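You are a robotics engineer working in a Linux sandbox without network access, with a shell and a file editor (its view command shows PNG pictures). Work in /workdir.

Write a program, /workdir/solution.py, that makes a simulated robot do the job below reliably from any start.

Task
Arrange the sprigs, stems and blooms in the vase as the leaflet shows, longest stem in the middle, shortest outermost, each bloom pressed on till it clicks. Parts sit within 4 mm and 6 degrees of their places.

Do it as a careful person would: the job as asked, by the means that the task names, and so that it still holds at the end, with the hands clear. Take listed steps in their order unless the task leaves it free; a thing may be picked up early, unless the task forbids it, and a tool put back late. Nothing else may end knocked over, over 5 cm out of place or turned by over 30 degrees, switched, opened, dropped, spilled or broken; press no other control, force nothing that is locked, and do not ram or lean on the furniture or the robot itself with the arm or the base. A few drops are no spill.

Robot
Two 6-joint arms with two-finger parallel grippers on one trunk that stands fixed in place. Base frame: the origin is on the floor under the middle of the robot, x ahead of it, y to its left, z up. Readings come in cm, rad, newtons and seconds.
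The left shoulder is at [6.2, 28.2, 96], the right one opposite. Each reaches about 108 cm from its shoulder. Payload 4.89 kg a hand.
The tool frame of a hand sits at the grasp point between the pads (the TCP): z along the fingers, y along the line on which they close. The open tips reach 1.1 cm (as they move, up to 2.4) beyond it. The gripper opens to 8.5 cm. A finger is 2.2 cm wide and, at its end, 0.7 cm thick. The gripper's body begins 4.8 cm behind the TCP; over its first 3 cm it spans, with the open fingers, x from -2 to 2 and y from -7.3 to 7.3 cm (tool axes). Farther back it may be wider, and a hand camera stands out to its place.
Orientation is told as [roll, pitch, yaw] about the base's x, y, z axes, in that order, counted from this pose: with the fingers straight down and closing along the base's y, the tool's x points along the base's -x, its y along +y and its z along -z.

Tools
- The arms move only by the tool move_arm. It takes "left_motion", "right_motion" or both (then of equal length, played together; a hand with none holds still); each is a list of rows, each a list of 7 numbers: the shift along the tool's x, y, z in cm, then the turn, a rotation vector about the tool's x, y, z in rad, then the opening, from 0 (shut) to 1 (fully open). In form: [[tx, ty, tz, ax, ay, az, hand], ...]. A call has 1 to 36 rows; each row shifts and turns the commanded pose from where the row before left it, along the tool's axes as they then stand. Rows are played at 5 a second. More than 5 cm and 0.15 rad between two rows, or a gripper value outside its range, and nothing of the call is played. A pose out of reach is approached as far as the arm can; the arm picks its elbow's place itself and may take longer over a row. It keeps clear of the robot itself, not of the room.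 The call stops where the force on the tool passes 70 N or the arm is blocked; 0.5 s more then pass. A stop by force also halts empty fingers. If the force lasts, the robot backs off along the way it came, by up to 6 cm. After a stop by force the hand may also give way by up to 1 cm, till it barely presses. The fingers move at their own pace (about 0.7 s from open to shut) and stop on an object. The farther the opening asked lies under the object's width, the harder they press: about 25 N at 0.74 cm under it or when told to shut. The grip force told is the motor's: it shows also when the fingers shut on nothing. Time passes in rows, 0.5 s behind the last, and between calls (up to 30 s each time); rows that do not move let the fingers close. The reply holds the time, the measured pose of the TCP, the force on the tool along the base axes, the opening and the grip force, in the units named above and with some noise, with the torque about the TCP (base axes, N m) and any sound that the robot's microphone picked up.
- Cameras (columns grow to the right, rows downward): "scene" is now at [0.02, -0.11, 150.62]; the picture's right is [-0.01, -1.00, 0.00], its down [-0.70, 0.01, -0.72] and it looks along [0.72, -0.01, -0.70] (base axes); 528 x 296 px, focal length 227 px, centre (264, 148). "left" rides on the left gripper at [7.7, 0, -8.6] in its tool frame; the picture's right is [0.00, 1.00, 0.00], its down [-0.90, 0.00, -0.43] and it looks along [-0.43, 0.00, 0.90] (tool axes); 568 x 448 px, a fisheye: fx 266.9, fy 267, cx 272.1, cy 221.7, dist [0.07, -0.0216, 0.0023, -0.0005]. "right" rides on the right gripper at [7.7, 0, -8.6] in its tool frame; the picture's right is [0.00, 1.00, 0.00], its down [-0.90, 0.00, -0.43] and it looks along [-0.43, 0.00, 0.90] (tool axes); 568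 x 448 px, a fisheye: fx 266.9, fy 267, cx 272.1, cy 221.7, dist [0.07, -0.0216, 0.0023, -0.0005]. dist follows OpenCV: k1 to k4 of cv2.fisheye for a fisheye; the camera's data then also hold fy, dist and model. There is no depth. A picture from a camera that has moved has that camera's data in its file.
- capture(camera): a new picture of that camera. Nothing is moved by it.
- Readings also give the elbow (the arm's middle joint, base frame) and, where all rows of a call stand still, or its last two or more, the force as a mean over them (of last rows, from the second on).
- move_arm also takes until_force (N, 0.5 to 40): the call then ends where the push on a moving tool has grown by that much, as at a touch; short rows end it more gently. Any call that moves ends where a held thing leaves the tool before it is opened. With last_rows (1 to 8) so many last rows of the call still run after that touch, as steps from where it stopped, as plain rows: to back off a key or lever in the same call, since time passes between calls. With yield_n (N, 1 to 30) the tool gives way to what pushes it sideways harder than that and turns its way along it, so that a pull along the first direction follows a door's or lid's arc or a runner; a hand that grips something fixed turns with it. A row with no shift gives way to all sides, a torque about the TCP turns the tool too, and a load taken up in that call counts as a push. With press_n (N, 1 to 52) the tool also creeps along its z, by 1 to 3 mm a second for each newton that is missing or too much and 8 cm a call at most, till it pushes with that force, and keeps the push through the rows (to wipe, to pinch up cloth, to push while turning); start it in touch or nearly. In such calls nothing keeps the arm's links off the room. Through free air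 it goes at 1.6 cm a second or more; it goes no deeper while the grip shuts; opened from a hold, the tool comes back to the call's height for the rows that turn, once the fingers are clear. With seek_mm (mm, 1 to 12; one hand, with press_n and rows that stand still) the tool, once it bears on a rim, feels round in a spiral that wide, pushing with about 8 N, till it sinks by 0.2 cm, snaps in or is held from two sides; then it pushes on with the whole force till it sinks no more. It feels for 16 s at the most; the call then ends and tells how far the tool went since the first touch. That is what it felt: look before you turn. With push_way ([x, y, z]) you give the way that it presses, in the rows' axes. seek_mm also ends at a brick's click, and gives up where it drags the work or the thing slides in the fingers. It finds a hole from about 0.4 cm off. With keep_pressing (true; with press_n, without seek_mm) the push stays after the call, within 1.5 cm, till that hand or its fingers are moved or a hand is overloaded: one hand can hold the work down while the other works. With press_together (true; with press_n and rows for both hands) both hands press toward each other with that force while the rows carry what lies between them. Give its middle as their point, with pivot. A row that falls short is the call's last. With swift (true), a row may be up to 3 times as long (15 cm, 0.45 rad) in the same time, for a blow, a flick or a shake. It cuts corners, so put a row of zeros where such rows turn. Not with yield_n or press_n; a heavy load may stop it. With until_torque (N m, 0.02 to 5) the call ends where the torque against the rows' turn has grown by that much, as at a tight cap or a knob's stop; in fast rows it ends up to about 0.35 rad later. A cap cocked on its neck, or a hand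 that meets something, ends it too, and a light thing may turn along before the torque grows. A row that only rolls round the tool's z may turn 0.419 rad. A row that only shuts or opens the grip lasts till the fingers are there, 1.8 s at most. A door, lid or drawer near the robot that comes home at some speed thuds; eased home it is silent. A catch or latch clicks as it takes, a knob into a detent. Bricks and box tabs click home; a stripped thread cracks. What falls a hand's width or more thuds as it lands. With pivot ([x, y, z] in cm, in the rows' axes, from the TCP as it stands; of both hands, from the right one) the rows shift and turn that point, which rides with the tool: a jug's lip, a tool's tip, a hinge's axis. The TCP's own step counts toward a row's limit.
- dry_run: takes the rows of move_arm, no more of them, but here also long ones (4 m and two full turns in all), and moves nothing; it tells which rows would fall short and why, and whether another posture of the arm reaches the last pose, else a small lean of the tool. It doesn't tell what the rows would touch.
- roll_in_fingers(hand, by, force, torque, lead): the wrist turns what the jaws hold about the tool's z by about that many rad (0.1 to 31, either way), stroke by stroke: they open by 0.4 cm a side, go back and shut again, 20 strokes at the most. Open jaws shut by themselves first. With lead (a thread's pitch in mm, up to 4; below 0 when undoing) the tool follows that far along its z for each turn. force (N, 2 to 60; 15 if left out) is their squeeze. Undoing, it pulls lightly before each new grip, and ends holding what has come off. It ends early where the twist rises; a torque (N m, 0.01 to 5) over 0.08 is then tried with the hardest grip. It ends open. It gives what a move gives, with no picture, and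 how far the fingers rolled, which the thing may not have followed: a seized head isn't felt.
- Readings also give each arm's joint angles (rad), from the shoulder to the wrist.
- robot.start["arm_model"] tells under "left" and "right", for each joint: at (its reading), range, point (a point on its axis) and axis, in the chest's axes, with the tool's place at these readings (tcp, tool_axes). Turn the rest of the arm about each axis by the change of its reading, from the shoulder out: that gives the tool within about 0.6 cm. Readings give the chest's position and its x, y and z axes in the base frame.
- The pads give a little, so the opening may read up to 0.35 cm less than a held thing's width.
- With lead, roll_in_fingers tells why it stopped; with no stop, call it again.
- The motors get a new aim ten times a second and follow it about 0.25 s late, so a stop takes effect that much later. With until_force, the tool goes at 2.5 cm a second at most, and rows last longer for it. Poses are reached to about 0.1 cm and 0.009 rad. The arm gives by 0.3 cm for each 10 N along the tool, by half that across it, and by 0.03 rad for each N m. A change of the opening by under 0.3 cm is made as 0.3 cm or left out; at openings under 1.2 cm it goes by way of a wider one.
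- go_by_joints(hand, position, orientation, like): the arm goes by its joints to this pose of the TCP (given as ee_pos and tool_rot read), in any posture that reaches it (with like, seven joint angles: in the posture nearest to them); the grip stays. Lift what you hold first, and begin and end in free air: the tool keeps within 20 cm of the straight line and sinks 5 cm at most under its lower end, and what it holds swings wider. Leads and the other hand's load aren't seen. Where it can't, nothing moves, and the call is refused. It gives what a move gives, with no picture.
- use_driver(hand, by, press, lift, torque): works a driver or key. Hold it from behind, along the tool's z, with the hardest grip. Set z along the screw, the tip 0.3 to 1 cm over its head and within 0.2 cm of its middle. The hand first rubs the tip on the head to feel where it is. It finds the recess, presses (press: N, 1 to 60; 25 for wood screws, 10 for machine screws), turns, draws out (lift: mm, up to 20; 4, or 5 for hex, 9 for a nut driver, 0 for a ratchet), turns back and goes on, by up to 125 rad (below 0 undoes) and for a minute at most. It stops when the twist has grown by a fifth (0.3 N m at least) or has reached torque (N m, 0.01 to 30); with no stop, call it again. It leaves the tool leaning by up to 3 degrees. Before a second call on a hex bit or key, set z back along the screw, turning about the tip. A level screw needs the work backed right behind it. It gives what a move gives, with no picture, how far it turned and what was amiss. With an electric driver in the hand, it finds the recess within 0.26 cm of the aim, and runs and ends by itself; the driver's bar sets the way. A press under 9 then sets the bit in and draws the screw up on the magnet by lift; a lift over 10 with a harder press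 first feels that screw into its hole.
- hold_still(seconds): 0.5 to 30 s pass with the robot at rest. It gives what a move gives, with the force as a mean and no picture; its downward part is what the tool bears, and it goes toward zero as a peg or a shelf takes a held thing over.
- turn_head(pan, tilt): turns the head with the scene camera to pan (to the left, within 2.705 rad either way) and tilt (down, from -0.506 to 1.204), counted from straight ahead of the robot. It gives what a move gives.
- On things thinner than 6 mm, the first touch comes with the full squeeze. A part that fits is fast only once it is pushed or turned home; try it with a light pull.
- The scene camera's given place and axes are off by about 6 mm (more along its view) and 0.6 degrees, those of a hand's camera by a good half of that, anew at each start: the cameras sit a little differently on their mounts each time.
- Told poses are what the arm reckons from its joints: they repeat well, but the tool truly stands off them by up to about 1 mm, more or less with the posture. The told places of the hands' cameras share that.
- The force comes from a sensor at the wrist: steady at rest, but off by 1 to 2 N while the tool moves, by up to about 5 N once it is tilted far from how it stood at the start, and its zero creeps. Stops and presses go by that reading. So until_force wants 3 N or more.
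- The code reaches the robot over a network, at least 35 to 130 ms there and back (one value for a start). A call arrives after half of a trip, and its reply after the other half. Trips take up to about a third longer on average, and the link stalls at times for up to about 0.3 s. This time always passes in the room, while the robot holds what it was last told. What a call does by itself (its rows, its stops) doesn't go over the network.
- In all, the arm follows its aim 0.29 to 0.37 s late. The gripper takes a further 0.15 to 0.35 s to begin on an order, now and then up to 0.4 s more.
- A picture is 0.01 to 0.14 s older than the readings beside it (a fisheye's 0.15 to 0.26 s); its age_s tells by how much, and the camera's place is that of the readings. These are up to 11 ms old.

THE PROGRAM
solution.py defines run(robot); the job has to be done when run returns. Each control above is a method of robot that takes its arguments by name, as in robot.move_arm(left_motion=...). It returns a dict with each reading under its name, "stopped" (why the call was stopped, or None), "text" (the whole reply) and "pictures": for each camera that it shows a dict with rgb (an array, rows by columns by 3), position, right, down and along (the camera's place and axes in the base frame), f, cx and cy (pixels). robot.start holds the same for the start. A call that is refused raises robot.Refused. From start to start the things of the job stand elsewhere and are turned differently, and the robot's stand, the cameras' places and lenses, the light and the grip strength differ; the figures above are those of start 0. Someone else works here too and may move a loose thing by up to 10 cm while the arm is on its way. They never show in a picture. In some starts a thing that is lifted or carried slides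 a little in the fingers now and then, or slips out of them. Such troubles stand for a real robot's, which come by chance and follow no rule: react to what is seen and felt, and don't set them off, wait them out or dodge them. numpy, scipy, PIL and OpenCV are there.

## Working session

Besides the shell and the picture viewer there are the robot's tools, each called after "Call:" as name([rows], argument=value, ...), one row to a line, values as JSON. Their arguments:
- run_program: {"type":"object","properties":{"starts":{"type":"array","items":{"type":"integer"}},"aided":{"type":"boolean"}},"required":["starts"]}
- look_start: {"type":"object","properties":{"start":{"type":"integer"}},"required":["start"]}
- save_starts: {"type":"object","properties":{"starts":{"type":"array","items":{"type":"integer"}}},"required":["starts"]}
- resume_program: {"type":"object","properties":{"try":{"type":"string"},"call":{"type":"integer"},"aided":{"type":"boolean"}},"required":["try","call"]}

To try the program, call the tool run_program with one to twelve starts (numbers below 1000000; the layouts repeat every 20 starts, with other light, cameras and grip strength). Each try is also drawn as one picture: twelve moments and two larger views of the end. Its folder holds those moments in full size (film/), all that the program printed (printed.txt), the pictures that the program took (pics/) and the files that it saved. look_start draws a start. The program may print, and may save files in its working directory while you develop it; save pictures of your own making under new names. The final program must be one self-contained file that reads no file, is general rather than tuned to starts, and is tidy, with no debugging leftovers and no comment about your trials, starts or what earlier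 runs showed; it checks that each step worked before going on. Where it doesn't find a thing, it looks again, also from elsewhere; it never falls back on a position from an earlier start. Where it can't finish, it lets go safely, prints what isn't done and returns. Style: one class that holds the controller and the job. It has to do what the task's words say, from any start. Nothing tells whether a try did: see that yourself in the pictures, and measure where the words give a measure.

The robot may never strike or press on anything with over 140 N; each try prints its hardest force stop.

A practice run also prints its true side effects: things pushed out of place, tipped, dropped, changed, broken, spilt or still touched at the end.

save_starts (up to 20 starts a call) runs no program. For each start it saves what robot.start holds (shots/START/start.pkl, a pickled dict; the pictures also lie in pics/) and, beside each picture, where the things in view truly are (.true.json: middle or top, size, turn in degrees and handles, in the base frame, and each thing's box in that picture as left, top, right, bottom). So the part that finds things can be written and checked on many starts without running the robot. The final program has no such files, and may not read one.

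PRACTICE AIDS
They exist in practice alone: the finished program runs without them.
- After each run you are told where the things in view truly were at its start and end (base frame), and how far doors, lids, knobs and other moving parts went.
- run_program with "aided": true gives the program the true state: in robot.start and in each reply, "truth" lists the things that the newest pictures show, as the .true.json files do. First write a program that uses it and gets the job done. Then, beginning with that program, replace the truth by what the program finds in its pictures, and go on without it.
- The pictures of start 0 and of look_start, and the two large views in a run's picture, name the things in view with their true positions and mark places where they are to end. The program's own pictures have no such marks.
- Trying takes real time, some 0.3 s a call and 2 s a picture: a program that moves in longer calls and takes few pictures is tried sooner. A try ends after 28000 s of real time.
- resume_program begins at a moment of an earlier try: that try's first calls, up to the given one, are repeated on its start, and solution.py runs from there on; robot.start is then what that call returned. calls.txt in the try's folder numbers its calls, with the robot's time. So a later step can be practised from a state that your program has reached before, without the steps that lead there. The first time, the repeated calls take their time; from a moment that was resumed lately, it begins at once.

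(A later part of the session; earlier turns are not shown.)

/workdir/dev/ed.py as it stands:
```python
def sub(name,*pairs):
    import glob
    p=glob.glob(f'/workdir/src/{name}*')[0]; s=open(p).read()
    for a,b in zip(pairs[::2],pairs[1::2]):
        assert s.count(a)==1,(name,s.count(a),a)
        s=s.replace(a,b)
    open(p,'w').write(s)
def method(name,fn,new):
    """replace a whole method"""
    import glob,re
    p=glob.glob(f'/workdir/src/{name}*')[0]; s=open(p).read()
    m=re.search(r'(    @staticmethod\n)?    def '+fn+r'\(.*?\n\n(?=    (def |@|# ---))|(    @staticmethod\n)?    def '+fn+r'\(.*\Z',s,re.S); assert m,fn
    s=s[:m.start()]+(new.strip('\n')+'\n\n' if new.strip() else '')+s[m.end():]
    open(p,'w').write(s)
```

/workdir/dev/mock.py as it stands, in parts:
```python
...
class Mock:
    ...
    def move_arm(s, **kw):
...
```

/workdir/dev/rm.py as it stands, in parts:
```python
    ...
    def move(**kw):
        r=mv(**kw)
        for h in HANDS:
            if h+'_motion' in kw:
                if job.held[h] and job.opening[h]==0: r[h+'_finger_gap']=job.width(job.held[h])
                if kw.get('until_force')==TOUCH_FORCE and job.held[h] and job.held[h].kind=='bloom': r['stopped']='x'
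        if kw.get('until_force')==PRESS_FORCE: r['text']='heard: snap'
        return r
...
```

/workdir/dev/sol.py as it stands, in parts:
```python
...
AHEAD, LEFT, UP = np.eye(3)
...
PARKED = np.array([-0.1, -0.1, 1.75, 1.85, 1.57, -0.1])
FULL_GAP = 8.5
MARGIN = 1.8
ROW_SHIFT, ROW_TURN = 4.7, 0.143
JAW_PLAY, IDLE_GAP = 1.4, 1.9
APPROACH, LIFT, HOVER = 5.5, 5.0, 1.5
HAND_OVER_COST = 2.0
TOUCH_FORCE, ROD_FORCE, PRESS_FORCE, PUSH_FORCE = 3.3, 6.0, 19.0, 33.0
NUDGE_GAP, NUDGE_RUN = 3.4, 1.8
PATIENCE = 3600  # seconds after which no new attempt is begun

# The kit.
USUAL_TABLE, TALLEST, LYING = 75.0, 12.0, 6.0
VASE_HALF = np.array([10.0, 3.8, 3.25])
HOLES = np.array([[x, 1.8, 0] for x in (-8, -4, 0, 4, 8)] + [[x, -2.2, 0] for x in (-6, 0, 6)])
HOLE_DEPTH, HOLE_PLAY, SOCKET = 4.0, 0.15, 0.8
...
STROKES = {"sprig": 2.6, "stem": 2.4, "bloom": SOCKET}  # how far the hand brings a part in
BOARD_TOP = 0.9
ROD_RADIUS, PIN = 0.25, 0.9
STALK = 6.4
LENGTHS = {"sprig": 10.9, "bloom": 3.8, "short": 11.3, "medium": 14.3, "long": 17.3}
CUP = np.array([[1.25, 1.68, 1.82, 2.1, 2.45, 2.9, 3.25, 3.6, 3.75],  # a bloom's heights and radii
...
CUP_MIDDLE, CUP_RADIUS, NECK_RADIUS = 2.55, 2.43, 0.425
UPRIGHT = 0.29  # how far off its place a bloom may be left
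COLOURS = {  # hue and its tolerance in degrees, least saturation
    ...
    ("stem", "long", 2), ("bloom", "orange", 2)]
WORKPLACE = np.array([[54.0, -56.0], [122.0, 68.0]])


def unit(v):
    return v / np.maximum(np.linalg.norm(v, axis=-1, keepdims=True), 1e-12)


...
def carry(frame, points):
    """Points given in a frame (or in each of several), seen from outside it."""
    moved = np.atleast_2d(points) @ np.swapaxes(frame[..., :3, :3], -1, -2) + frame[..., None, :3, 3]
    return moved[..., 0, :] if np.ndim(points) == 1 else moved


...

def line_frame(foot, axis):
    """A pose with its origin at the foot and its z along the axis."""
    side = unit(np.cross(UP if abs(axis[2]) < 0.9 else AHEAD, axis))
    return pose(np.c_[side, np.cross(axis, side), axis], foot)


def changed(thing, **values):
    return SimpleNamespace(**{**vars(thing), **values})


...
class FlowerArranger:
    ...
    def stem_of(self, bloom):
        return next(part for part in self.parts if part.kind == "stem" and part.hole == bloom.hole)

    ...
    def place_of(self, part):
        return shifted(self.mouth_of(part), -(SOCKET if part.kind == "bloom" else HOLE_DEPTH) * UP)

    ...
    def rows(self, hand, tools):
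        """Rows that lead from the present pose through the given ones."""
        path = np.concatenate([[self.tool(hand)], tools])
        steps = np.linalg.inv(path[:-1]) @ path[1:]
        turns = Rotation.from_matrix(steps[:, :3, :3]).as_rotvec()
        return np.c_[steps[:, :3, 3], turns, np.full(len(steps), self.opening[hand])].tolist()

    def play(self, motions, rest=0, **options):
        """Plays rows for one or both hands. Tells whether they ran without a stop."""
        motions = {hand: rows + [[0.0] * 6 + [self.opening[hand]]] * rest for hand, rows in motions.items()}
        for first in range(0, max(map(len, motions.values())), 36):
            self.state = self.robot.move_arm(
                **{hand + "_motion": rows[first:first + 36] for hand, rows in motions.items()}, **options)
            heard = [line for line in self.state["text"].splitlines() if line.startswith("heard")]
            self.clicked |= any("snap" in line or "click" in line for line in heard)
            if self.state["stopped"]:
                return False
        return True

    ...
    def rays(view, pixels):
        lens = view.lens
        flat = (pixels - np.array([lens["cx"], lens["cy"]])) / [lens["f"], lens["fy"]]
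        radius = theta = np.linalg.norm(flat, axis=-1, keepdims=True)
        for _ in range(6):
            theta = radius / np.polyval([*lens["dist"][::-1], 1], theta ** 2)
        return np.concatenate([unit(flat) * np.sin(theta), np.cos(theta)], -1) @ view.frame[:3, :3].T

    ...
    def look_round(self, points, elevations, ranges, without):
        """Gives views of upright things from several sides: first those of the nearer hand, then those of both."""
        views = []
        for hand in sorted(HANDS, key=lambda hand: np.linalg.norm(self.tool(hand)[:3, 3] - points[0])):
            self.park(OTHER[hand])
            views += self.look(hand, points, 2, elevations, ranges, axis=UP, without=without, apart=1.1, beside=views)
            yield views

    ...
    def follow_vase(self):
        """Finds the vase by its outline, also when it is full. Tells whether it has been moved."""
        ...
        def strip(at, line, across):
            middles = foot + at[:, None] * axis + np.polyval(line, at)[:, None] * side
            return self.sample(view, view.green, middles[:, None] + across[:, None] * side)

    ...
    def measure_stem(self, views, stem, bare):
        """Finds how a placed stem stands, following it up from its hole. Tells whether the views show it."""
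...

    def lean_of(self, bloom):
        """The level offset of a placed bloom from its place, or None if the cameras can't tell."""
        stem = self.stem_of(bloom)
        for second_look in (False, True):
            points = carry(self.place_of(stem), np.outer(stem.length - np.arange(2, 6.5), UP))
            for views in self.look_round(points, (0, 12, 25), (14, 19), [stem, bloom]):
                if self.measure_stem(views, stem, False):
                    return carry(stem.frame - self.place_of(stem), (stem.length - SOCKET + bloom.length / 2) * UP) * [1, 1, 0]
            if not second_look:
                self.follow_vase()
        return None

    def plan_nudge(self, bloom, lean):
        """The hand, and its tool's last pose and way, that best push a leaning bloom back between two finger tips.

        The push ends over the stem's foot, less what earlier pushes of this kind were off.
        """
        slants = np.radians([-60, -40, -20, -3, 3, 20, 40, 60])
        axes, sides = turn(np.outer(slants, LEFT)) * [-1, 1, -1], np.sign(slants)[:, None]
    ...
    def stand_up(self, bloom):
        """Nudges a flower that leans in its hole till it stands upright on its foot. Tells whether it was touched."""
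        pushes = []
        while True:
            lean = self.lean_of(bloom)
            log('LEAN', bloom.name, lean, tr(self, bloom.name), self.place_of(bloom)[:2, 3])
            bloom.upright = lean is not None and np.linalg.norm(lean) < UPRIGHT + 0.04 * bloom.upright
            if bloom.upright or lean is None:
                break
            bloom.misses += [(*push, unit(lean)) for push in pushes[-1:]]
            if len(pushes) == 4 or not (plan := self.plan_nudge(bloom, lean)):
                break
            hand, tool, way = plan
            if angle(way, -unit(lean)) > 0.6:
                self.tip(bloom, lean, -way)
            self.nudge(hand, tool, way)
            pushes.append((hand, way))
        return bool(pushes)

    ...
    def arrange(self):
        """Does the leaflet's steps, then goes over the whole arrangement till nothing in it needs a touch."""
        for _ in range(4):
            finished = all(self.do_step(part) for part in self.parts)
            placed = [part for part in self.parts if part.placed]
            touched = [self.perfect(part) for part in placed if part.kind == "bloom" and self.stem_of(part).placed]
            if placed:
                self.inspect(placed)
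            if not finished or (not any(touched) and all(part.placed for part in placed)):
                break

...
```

View /tmp/leaf.png

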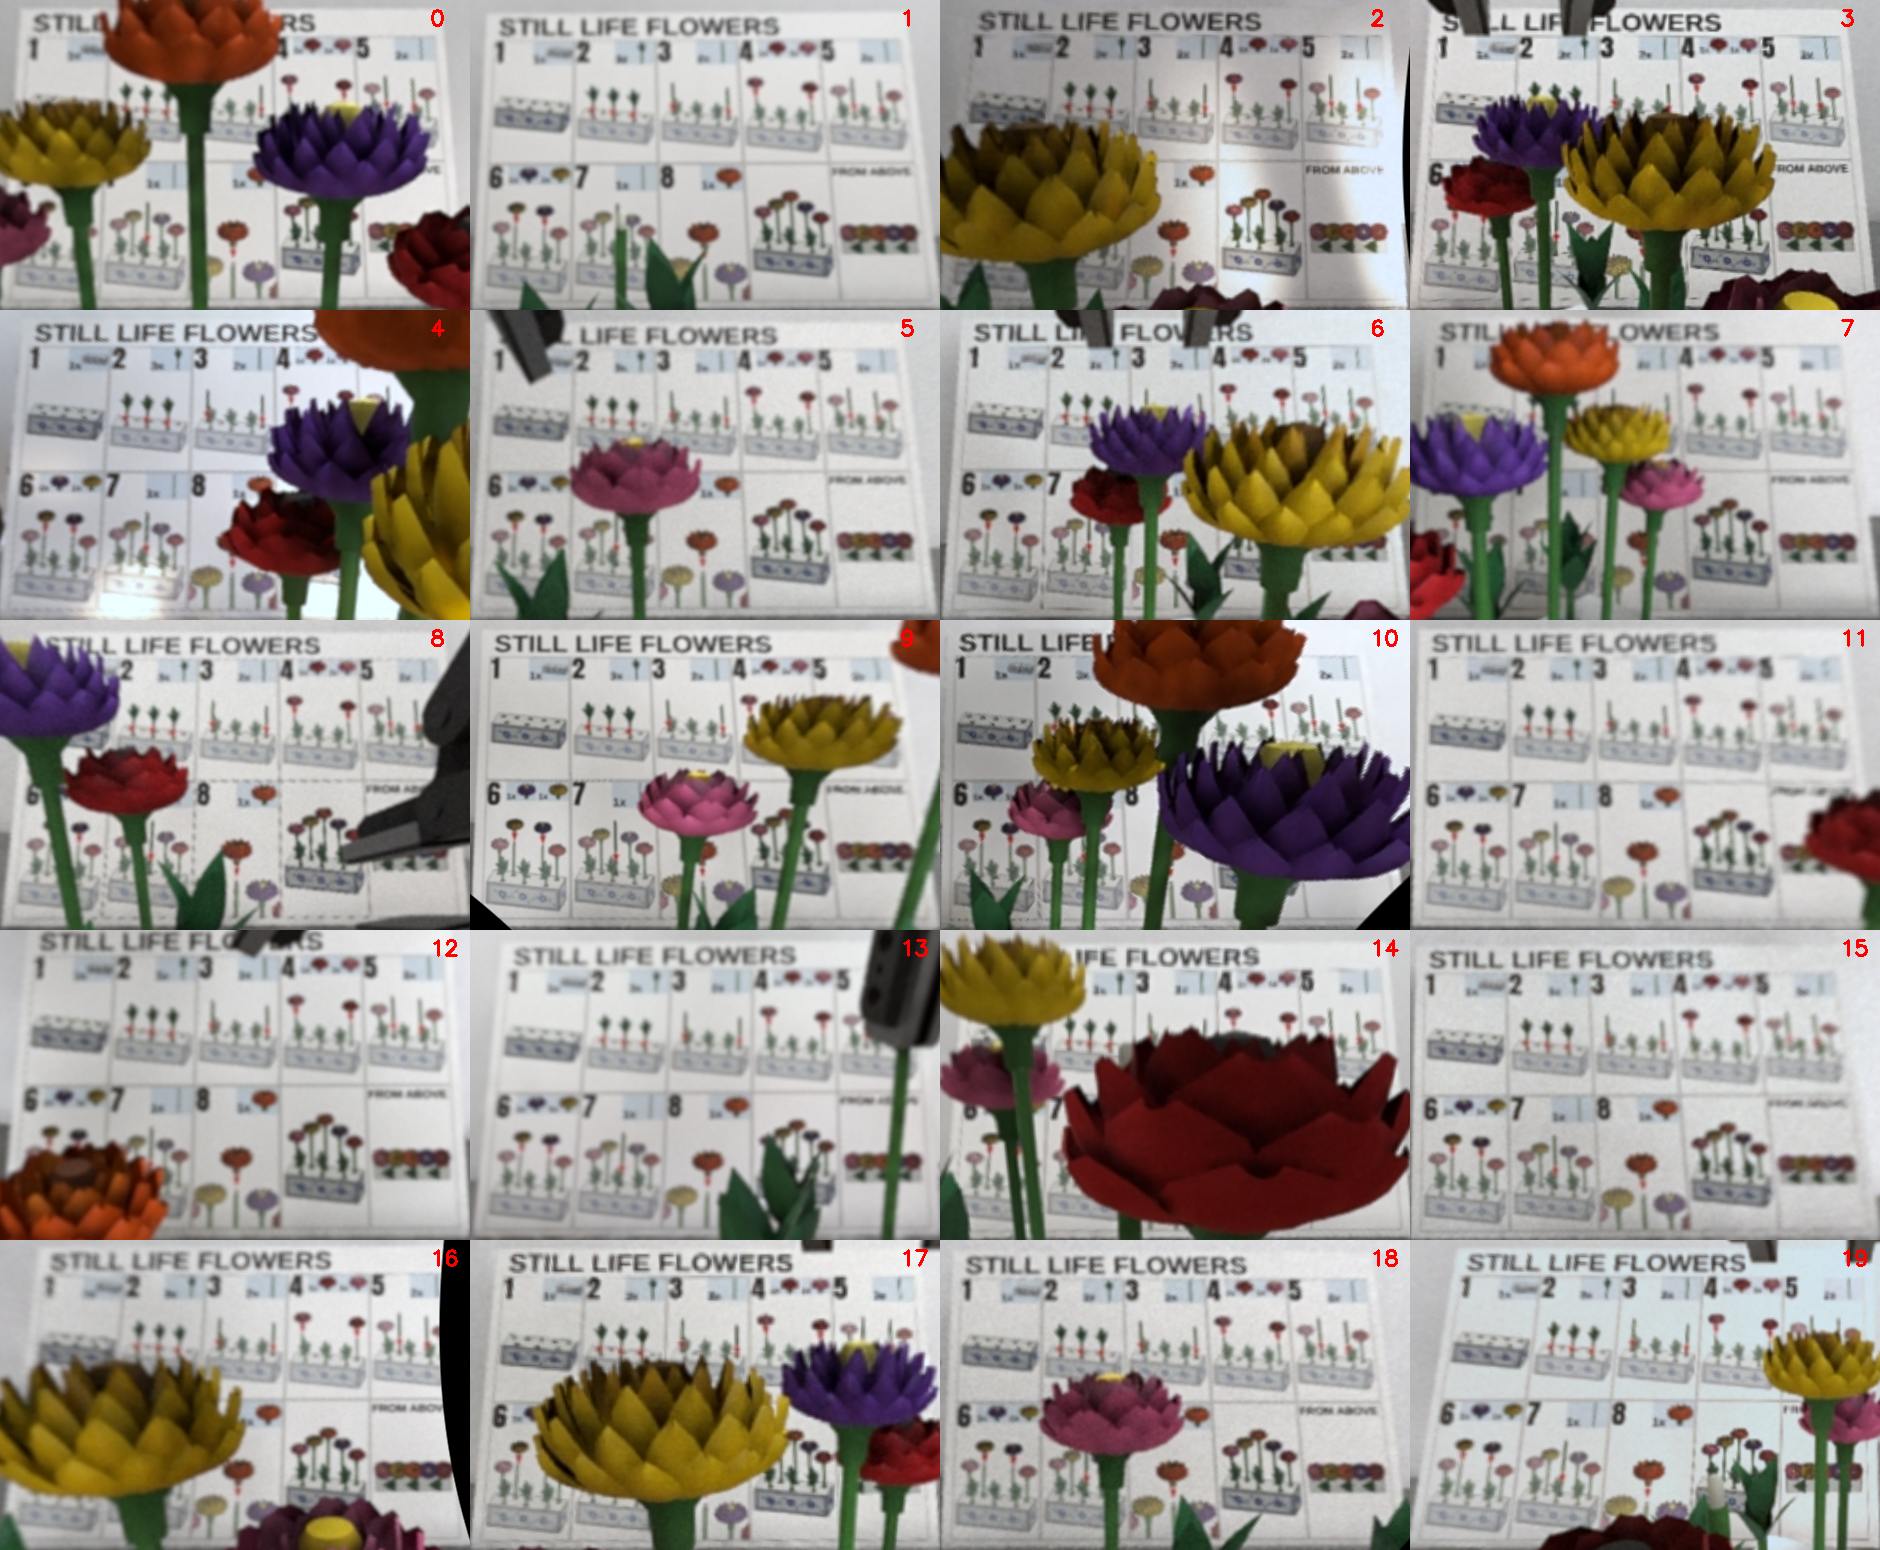

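```bash
cd /workdir && python3 - <<'EOF'
import sys; sys.path.insert(0,'dev')
from ed import *
method('80','lean_of','''
    def lean_of(self, bloom):
        """The level offset of a placed bloom from its place, or None if the cameras can't tell.

        The stem has little play in its hole, so a share of the offset seen there is the cameras' error.
        """
        stem = self.stem_of(bloom)
        heights = np.outer([stem.length - SOCKET + bloom.length / 2, HOLE_DEPTH / 2], UP)
        for second_look in (False, True):
            points = carry(self.place_of(stem), np.outer(stem.length - np.arange(2, 6.5), UP))
            for views in self.look_round(points, (0, 12, 25), (14, 19), [stem, bloom]):
                if self.measure_stem(views, stem, False):
                    at_bloom, in_hole = carry(stem.frame - self.place_of(stem), heights) * [1, 1, 0]
                    return at_bloom - 0.4 * in_hole
            if not second_look:
                self.follow_vase()
        return None
''')
sub('00','UPRIGHT = 0.29 ','UPRIGHT = 0.26 ')
sub('80','UPRIGHT + 0.04 * bloom.upright','UPRIGHT + 0.03 * bloom.upright',
 '''        for _ in range(4):
            finished''','''        for _ in range(6):
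            finished''')
sub('20','''            self.state = self.robot.move_arm(
                **{hand + "_motion": rows[first:first + 36] for hand, rows in motions.items()}, **options)
''','''            try:
                self.state = self.robot.move_arm(
                    **{hand + "_motion": rows[first:first + 36] for hand, rows in motions.items()}, **options)
            except self.robot.Refused:
                return False
''')
EOF
awk 'length>120 && !/log\(/ {print FILENAME": "FNR": "$0}' src/*.py
```

```text
src/30_cam.py: 102:         """Free postures from which a hand's camera faces the points, the camera's places, and how clear its sight is."""
src/30_cam.py: 123:                                 self.between(own[keep], self.arm_balls(other, self.joints(other))[0]) - 0.5) > MARGIN + 0.4
src/40_vase.py: 73:                 errors.append(self.lens_pixels(view.lens, carry(np.linalg.inv(view.told @ fixes[view.hand]), places)) - found)
src/45_boards.py: 31:                 best = scores.max(), pose(rotation, np.average(points[near], 0, (scores[near] - 0.7 * scores.max()).clip(0)))
src/50_rod.py: 64:             sharp = 6 <= cut < len(at) - 6 and green[cut - 6:cut - 3].mean() < 0.3 * level < green[cut + 3:cut + 6].mean()
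src/50_rod.py: 65:             if sharp and self.open_to(view, foot + np.outer(at[cut] + onward * np.array([-0.55, -0.2, 0.15]), axis)).all():
src/50_rod.py: 120:         return self.align_rod(views, frame, (0.3, top - 0.2), [(0.0, 1)] + [(top, -1)] * (name != "sprig"), None, holder)
src/52_bloom.py: 50:                 gaps = [np.fmin(self.beyond(view, "green", neck)[0], 0.3) for view in views if self.open_to(view, neck)[0]
src/52_bloom.py: 58:             necks = [[(view.frame[:3, 3], *ray) for ray in self.trace_rod(view, frame, (0.1, 0.8), reach, [(0.0, 1)], NECK_RADIUS)]
src/55_parts.py: 34:         spread = 1 - np.linalg.norm((unit(eyes[:, None] - points) * hits[..., None]).sum(0), axis=1) / hits.sum(0).clip(1)
src/60_track.py: 10:         for view in self.screened(views, [other for other in self.parts if other.kind == "bloom" and other is not part]):
src/60_track.py: 17:                 points = carry(frame, np.outer(np.arange(0.4, part.length - (1.8 if part.kind == "sprig" else 1.2), 0.5), UP))
src/60_track.py: 19:             usable = self.open_to(view, points) & np.isfinite(gaps) & (np.linalg.norm(points - view.frame[:3, 3], axis=1) < 38)
src/60_track.py: 35:                     left, core, right = self.sample(view, view.rgb, middles[:, None] + across).reshape(5, 3, 2, 3).mean((0, 2))
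src/60_track.py: 90:         corners = half * np.array([[-1, -1, 0], [-1, 1, 0], [1, -1, 0], [1, 1, 0], [0, 0, 0]]) + [*spot[:2], self.table + 1]
src/60_track.py: 95:                 views = self.look(hand, points, count, (45, 60, 80), (16 + half, 20 + half), without=self.parts, apart=0.7)
src/70_plan.py: 116:         usable = np.isfinite(giving[:, 0] + self.inverse(giver, self.backed(tools, APPROACH))[:, 0]) & (self.over_table(middles) > 2)
src/70_plan.py: 121:         over_vase = self.from_box(np.c_[middles[:, :2], 0 * middles[:, :2] + [self.table + 1, 0]], *self.boxes()[-1]) < 7
src/70_plan.py: 123:         total = costs + self.strain(taking) + (place_costs + 0.03 * (middles[:, 2] - self.table) + 0.7 * over_vase)[:, None]
src/70_plan.py: 127:             arms = [self.arm_balls(giver, giving[row]), self.arm_balls(OTHER[giver], waiting[row, column], FULL_GAP / 3)]
src/70_plan.py: 137:         part.put_costs = {hand: awkward + insecure + (0 if part.by_leaves else self.put_costs(hand, part, grips, self.mouth_of(part))[1].min(1))
src/70_plan.py: 144:         best = min(((cost + part.put_costs[hand][index], hand, tool) for cost, hand, index, tool in picks), key=lambda way: way[0])
src/80_job.py: 68:         if not self.bring(hand, self.inverse(hand, self.backed(tool, APPROACH))[0]) or self.forget_moved([self.take(hand)], [part]):
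src/80_job.py: 101:         costs = costs + self.stage_costs(taker, part, [(self.backed(tools, back), opened, 1, 2) for back in (0, APPROACH)])
src/80_job.py: 104:         costs[live] += np.where(np.minimum(self.between(arms[0][:, :14], arms[1]), self.between(arms[0], arms[1][:, :14])) > MARGIN, 0, np.inf)
src/80_job.py: 107:         if not np.isfinite(costs.min()) or not self.travel({taker: self.inverse(taker, self.backed(tool, APPROACH))[0]}):
src/80_job.py: 135:                     options.append([costs.min() - 0.5 * min(room, 5) + 0.05 * shadow[:, 0].max(), tools[costs.argmin()], frame])
src/80_job.py: 188:             frame = self.align_rod(views, frame, (top - 5.6, top - 0.3), [(top, -1)] * bare, top if bare else None, reaches=[0.5])
src/80_job.py: 190:         if frame is None or angle(frame[:3, 2], UP) > 1.6 * LEAN or np.linalg.norm(carry(frame - place, HOLE_DEPTH * UP)[:2]) > 0.6:
src/80_job.py: 200:         points = np.vstack([carry(self.mouth_of(part), marks)] * place + [self.sight_points(part, self.frame_held(hand))] * foot)
src/80_job.py: 207:                     not place or (self.measure_stem(views, stem, True) if stem else self.refine_vase(views, part.hole))):
src/80_job.py: 226:         return pose(swing(now[:3, 2], frame[:3, 2]) @ now[:3, :3], frame[:3, 3]) @ np.linalg.inv(self.held[hand].in_hand)
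src/80_job.py: 233:             mouth, spacing, step, deepest, force = stem.frame @ pose(position=stem.length * UP), 0.13, 0.08, 1.15, TOUCH_FORCE
src/80_job.py: 247:             free = self.slide(hand, shifted(self.tool(hand), -(self.height_over(hand, mouth) + deepest) * axis), step, until_force=force)
src/80_job.py: 381:         stages = [(self.backed(poses, back), opened, 0.1, 0.7) for poses in (tools, tipping @ tools) for back in (0, APPROACH)]
```

```bash
cd /workdir && cp -r src /tmp/src_026pre && python3 - <<'EOF'
import sys; sys.path.insert(0,'dev')
from ed import *
sub('00','''FULL_GAP = 8.5
MARGIN = 1.8
ROW_SHIFT, ROW_TURN = 4.7, 0.143
JAW_PLAY, IDLE_GAP = 1.4, 1.9
APPROACH, LIFT, HOVER = 5.5, 5.0, 1.5
HAND_OVER_COST = 2.0
''','''FULL_GAP = 8.5
LINKS, BODY = slice(None, 14), slice(-14, None)  # among an arm's balls: those of its links and of the gripper's body

# How the hands move.
MARGIN = 1.8  # the clearance on the way from place to place
ROW_SHIFT, ROW_TURN = 4.7, 0.143
JAW_PLAY, IDLE_GAP = 1.4, 1.9  # how much wider than a part the fingers open, and how far when idle
APPROACH, LIFT, HOVER = 5.5, 5.0, 1.5
HAND_OVER_COST = 2.0
''',
'''USUAL_TABLE, TALLEST, LYING = 75.0, 12.0, 6.0
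''','''USUAL_TABLE = 75.0  # a first guess at the table's height
TALLEST, LYING = 12.0, 6.0  # how high loose parts can stand and lie
''',
'''BOARD_TOP = 0.9
ROD_RADIUS, PIN = 0.25, 0.9
STALK = 6.4
''','''BOARD_TOP = 0.9
ROD_RADIUS, PIN, STALK = 0.25, 0.9, 6.4  # a stem ends in a pale pin; a sprig has leaves over a bare stalk
''',
'''WORKPLACE = np.array([[54.0, -56.0], [122.0, 68.0]])
''','''WORKPLACE = np.array([[54.0, -56.0], [122.0, 68.0]])  # the corners of the area that is searched
''',
'''def unit(v):
    return v / np.maximum(np.linalg.norm(v, axis=-1, keepdims=True), 1e-12)
''','''def norm(vectors):
    return np.linalg.norm(vectors, axis=-1)


def unit(vectors):
    return vectors / np.maximum(norm(vectors), 1e-12)[..., None]
''',
'''def line_frame(foot, axis):''','''def turn_between(a, b):
    """The angles between the rotations of poses."""
    return Rotation.from_matrix(np.swapaxes(a[..., :3, :3], -1, -2) @ b[..., :3, :3]).magnitude()


def line_frame(foot, axis):''',
'''def changed(thing, **values):
''','''def along(frame, heights):
    """The points at these heights on a frame's z axis."""
    return carry(frame, np.multiply.outer(heights, UP))


def changed(thing, **values):
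''')
EOF
grep -n "np.linalg.norm" src/*.py | grep -E "axis=|, axis" | cut -c1-220; echo; grep -n "along" src/*.py | cut -c1-160; echo; grep -n "\* UP)" src/*.py | grep carry | wc -l; grep -n "np.outer(.*UP)" src/*.py | grep carry | wc -l
```

```text
src/00_head.py:65:    return np.linalg.norm(vectors, axis=-1)
src/20_arms.py:106:        return np.linalg.norm(np.maximum(beyond, 0), axis=-1) + np.minimum(beyond.max(-1), 0) - balls[..., 3]
src/20_arms.py:211:            cost = np.maximum(cost, np.linalg.norm(steps[:, :3, 3], axis=1) / ROW_SHIFT)
src/30_cam.py:23:        radius = theta = np.linalg.norm(flat, axis=-1, keepdims=True)
src/30_cam.py:78:        far = np.linalg.norm(sight, axis=-1)[..., None]
src/30_cam.py:88:        return inside & (np.linalg.norm(at - [lens["cx"], lens["cy"]], axis=-1) < 1.1 * lens["f"] - border)
src/30_cam.py:132:        cost = 6 * (1 - seen) + 0.05 * np.linalg.norm(eyes - middle, axis=1) + self.strain(joints)
src/30_cam.py:145:                sine = np.linalg.norm(np.cross(sights, unit((view.frame[:3, 3] - middle) @ flatten)), axis=1)
src/45_boards.py:10:            seen = np.linalg.norm(points - view.frame[:3, 3], axis=-1) < 55
src/45_boards.py:30:                near = np.linalg.norm(points - points[np.unravel_index(scores.argmax(), scores.shape)], axis=-1) < 0.7
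src/45_boards.py:69:        top = self.fit_edges(edges, points, np.linalg.norm(points - vase[:3, 3], axis=-1) < 18,
src/45_boards.py:72:        moved = top is not None and np.linalg.norm(carry(top - vase, HOLES), axis=1).max() > 0.5
src/55_parts.py:20:        far = np.linalg.norm(points - view.frame[:3, 3], axis=-1)
src/55_parts.py:34:        spread = 1 - np.linalg.norm((unit(eyes[:, None] - points) * hits[..., None]).sum(0), axis=1) / hits.sum(0).clip(1)
src/55_parts.py:47:        near = np.linalg.norm(points - points[depth.argmax()], axis=1) < 2
src/55_parts.py:61:            apart = np.flatnonzero(np.abs(np.linalg.norm(a - b, axis=1) - 5.5) < 2.5)[:2500]
src/60_track.py:19:            usable = self.open_to(view, points) & np.isfinite(gaps) & (np.linalg.norm(points - view.frame[:3, 3], axis=1) < 38)
src/80_job.py:111:            part.put_costs[taker] += 3 * (np.linalg.norm((part.grips - tried)[:, :3, 3], axis=1) < 1)

src/00_head.py:109:    """A pose with its origin at the foot and its z along the axis."""
src/00_head.py:114:def along(frame, heights):
src/10_init.py:57:        """A box that covers the leaflet, which leans back from the middle of its foot along that pose's x."""
src/30_cam.py:5:        axes = Rotation.from_matrix(np.c_[picture["right"], picture["down"], picture["along"]])
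src/30_cam.py:80:        along = (sight / far) @ np.swapaxes(centres, -1, -2)
src/30_cam.py:82:        return np.any((along > 0) & (along < far) & (along ** 2 > reach[..., None, :]), -1)
src/52_bloom.py:5:        """The points of a bloom's cup that lie farthest along the normals."""
src/80_job.py:394:        """Moves two finger tips slowly along a way to a pose, and back."""

20
7
```

```bash
cd /workdir && sed -i 's/^def along(frame, heights):/def on_axis(frame, heights):/' src/00_head.py && cat > /tmp/rw.py <<'EOF'
import glob,re
def calls(s,name):
    for m in reversed(list(re.finditer(r'(?<![\w.])'+re.escape(name)+r'\(',s))):
        yield m.start(),m.end()
def args(s,i):
    d=0; out=[]; a=i
    while True:
        c=s[i]
        if c in '([{': d+=1
        elif c in ')]}':
            if d==0: out.append(s[a:i].strip()); return out,i+1
            d-=1
        elif c==',' and d==0: out.append(s[a:i].strip()); a=i+1
        i+=1
for f in sorted(glob.glob('/workdir/src/*.py')):
    s=open(f).read()
    for a,b in calls(s,'np.linalg.norm'):
        A,e=args(s,b)
        if A[0]=='vectors': continue
        if A[1:] in ([],['axis=1'],['axis=-1']): s=s[:a]+'norm('+A[0]+')'+s[e:]
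        elif A[1:]==['axis=-1','keepdims=True']: s=s[:a]+'norm('+A[0]+')[..., None]'+s[e:]
        else: print('??',A)
    for a,b in calls(s,'carry'):
        A,e=args(s,b)
        if len(A)!=2: continue
        m=re.fullmatch(r'np\.outer\((.*), UP\)',A[1])
        h=None
        if m: h=m[1]
        elif A[1].endswith(' * UP'):
            h=A[1][:-5]
            if h.startswith('(') and args(h,1)[1]==len(h): h=h[1:-1]
        if h: print(f[13:15],A,'->',h); s=s[:a]+f'on_axis({A[0]}, {h})'+s[e:]
    open(f,'w').write(s)
EOF
python3 /tmp/rw.py; awk 'length>120 && !/log\(/ {print FILENAME": "FNR": "$0}' src/*.py | wc -l
```

```text
50 ['frame', 'height * UP'] -> height
52 ['bloom', '0.4 * UP'] -> 0.4
52 ['frame', 'CUP_MIDDLE * UP'] -> CUP_MIDDLE
55 ['frame', 'marks[0 if way > 0 else -1] * UP'] -> marks[0 if way > 0 else -1]
55 ['frame', 'np.outer(marks, UP)'] -> marks
55 ['frame', 'np.outer(heights, UP)'] -> heights
60 ['frame', 'CUP_MIDDLE * UP'] -> CUP_MIDDLE
60 ['rough', '3 * UP'] -> 3
60 ['rough', '3 * UP'] -> 3
60 ['part.frame', 'part.length / 2 * UP'] -> part.length / 2
60 ['option', 'np.outer(green + np.linspace(0.35, 0.75, 5), UP)'] -> green + np.linspace(0.35, 0.75, 5)
60 ['frame', 'green * UP'] -> green
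60 ['frame', 'np.outer(np.arange(0.4, part.length - (1.8 if part.kind == "sprig" else 1.2), 0.5), UP)'] -> np.arange(0.4, part.length - (1.8 if part.kind == "sprig" else 1.2), 0.5)
60 ['frame', 'CUP_MIDDLE * UP'] -> CUP_MIDDLE
70 ['tools @ part.in_hand', 'part.length / 2 * UP'] -> part.length / 2
80 ['self.place_of(part)', '(part.length - 2.5) * UP'] -> part.length - 2.5
80 ['self.place_of(bloom)', 'bloom.length / 2 * UP'] -> bloom.length / 2
80 ['self.place_of(stem)', 'np.outer(stem.length - np.arange(2, 6.5), UP)'] -> stem.length - np.arange(2, 6.5)
80 ['frame', 'CUP_MIDDLE * UP'] -> CUP_MIDDLE
80 ['bloom.frame', 'CUP_MIDDLE * UP'] -> CUP_MIDDLE
80 ['frame - place', 'HOLE_DEPTH * UP'] -> HOLE_DEPTH
80 ['place', '4 * UP'] -> 4
80 ['frame', '4 * UP'] -> 4
80 ['self.place_of(stem)', 'stem.length * UP'] -> stem.length
80 ['frame', 'stem.length * UP'] -> stem.length
80 ['frame', 'np.outer(np.linspace(0, STALK if part.kind == "sprig" else part.length, 8), UP)'] -> np.linspace(0, STALK if part.kind == "sprig" else part.length, 8)
80 ['frame', 'np.outer(np.linspace(0, top, 5), UP)'] -> np.linspace(0, top, 5)
80 ['other.frame', 'other.length * UP'] -> other.length
80 ['self.frame_held(hand)', 'part.length / 2 * UP'] -> part.length / 2
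80 ['in_hand', 'CUP_MIDDLE * UP'] -> CUP_MIDDLE
31
```

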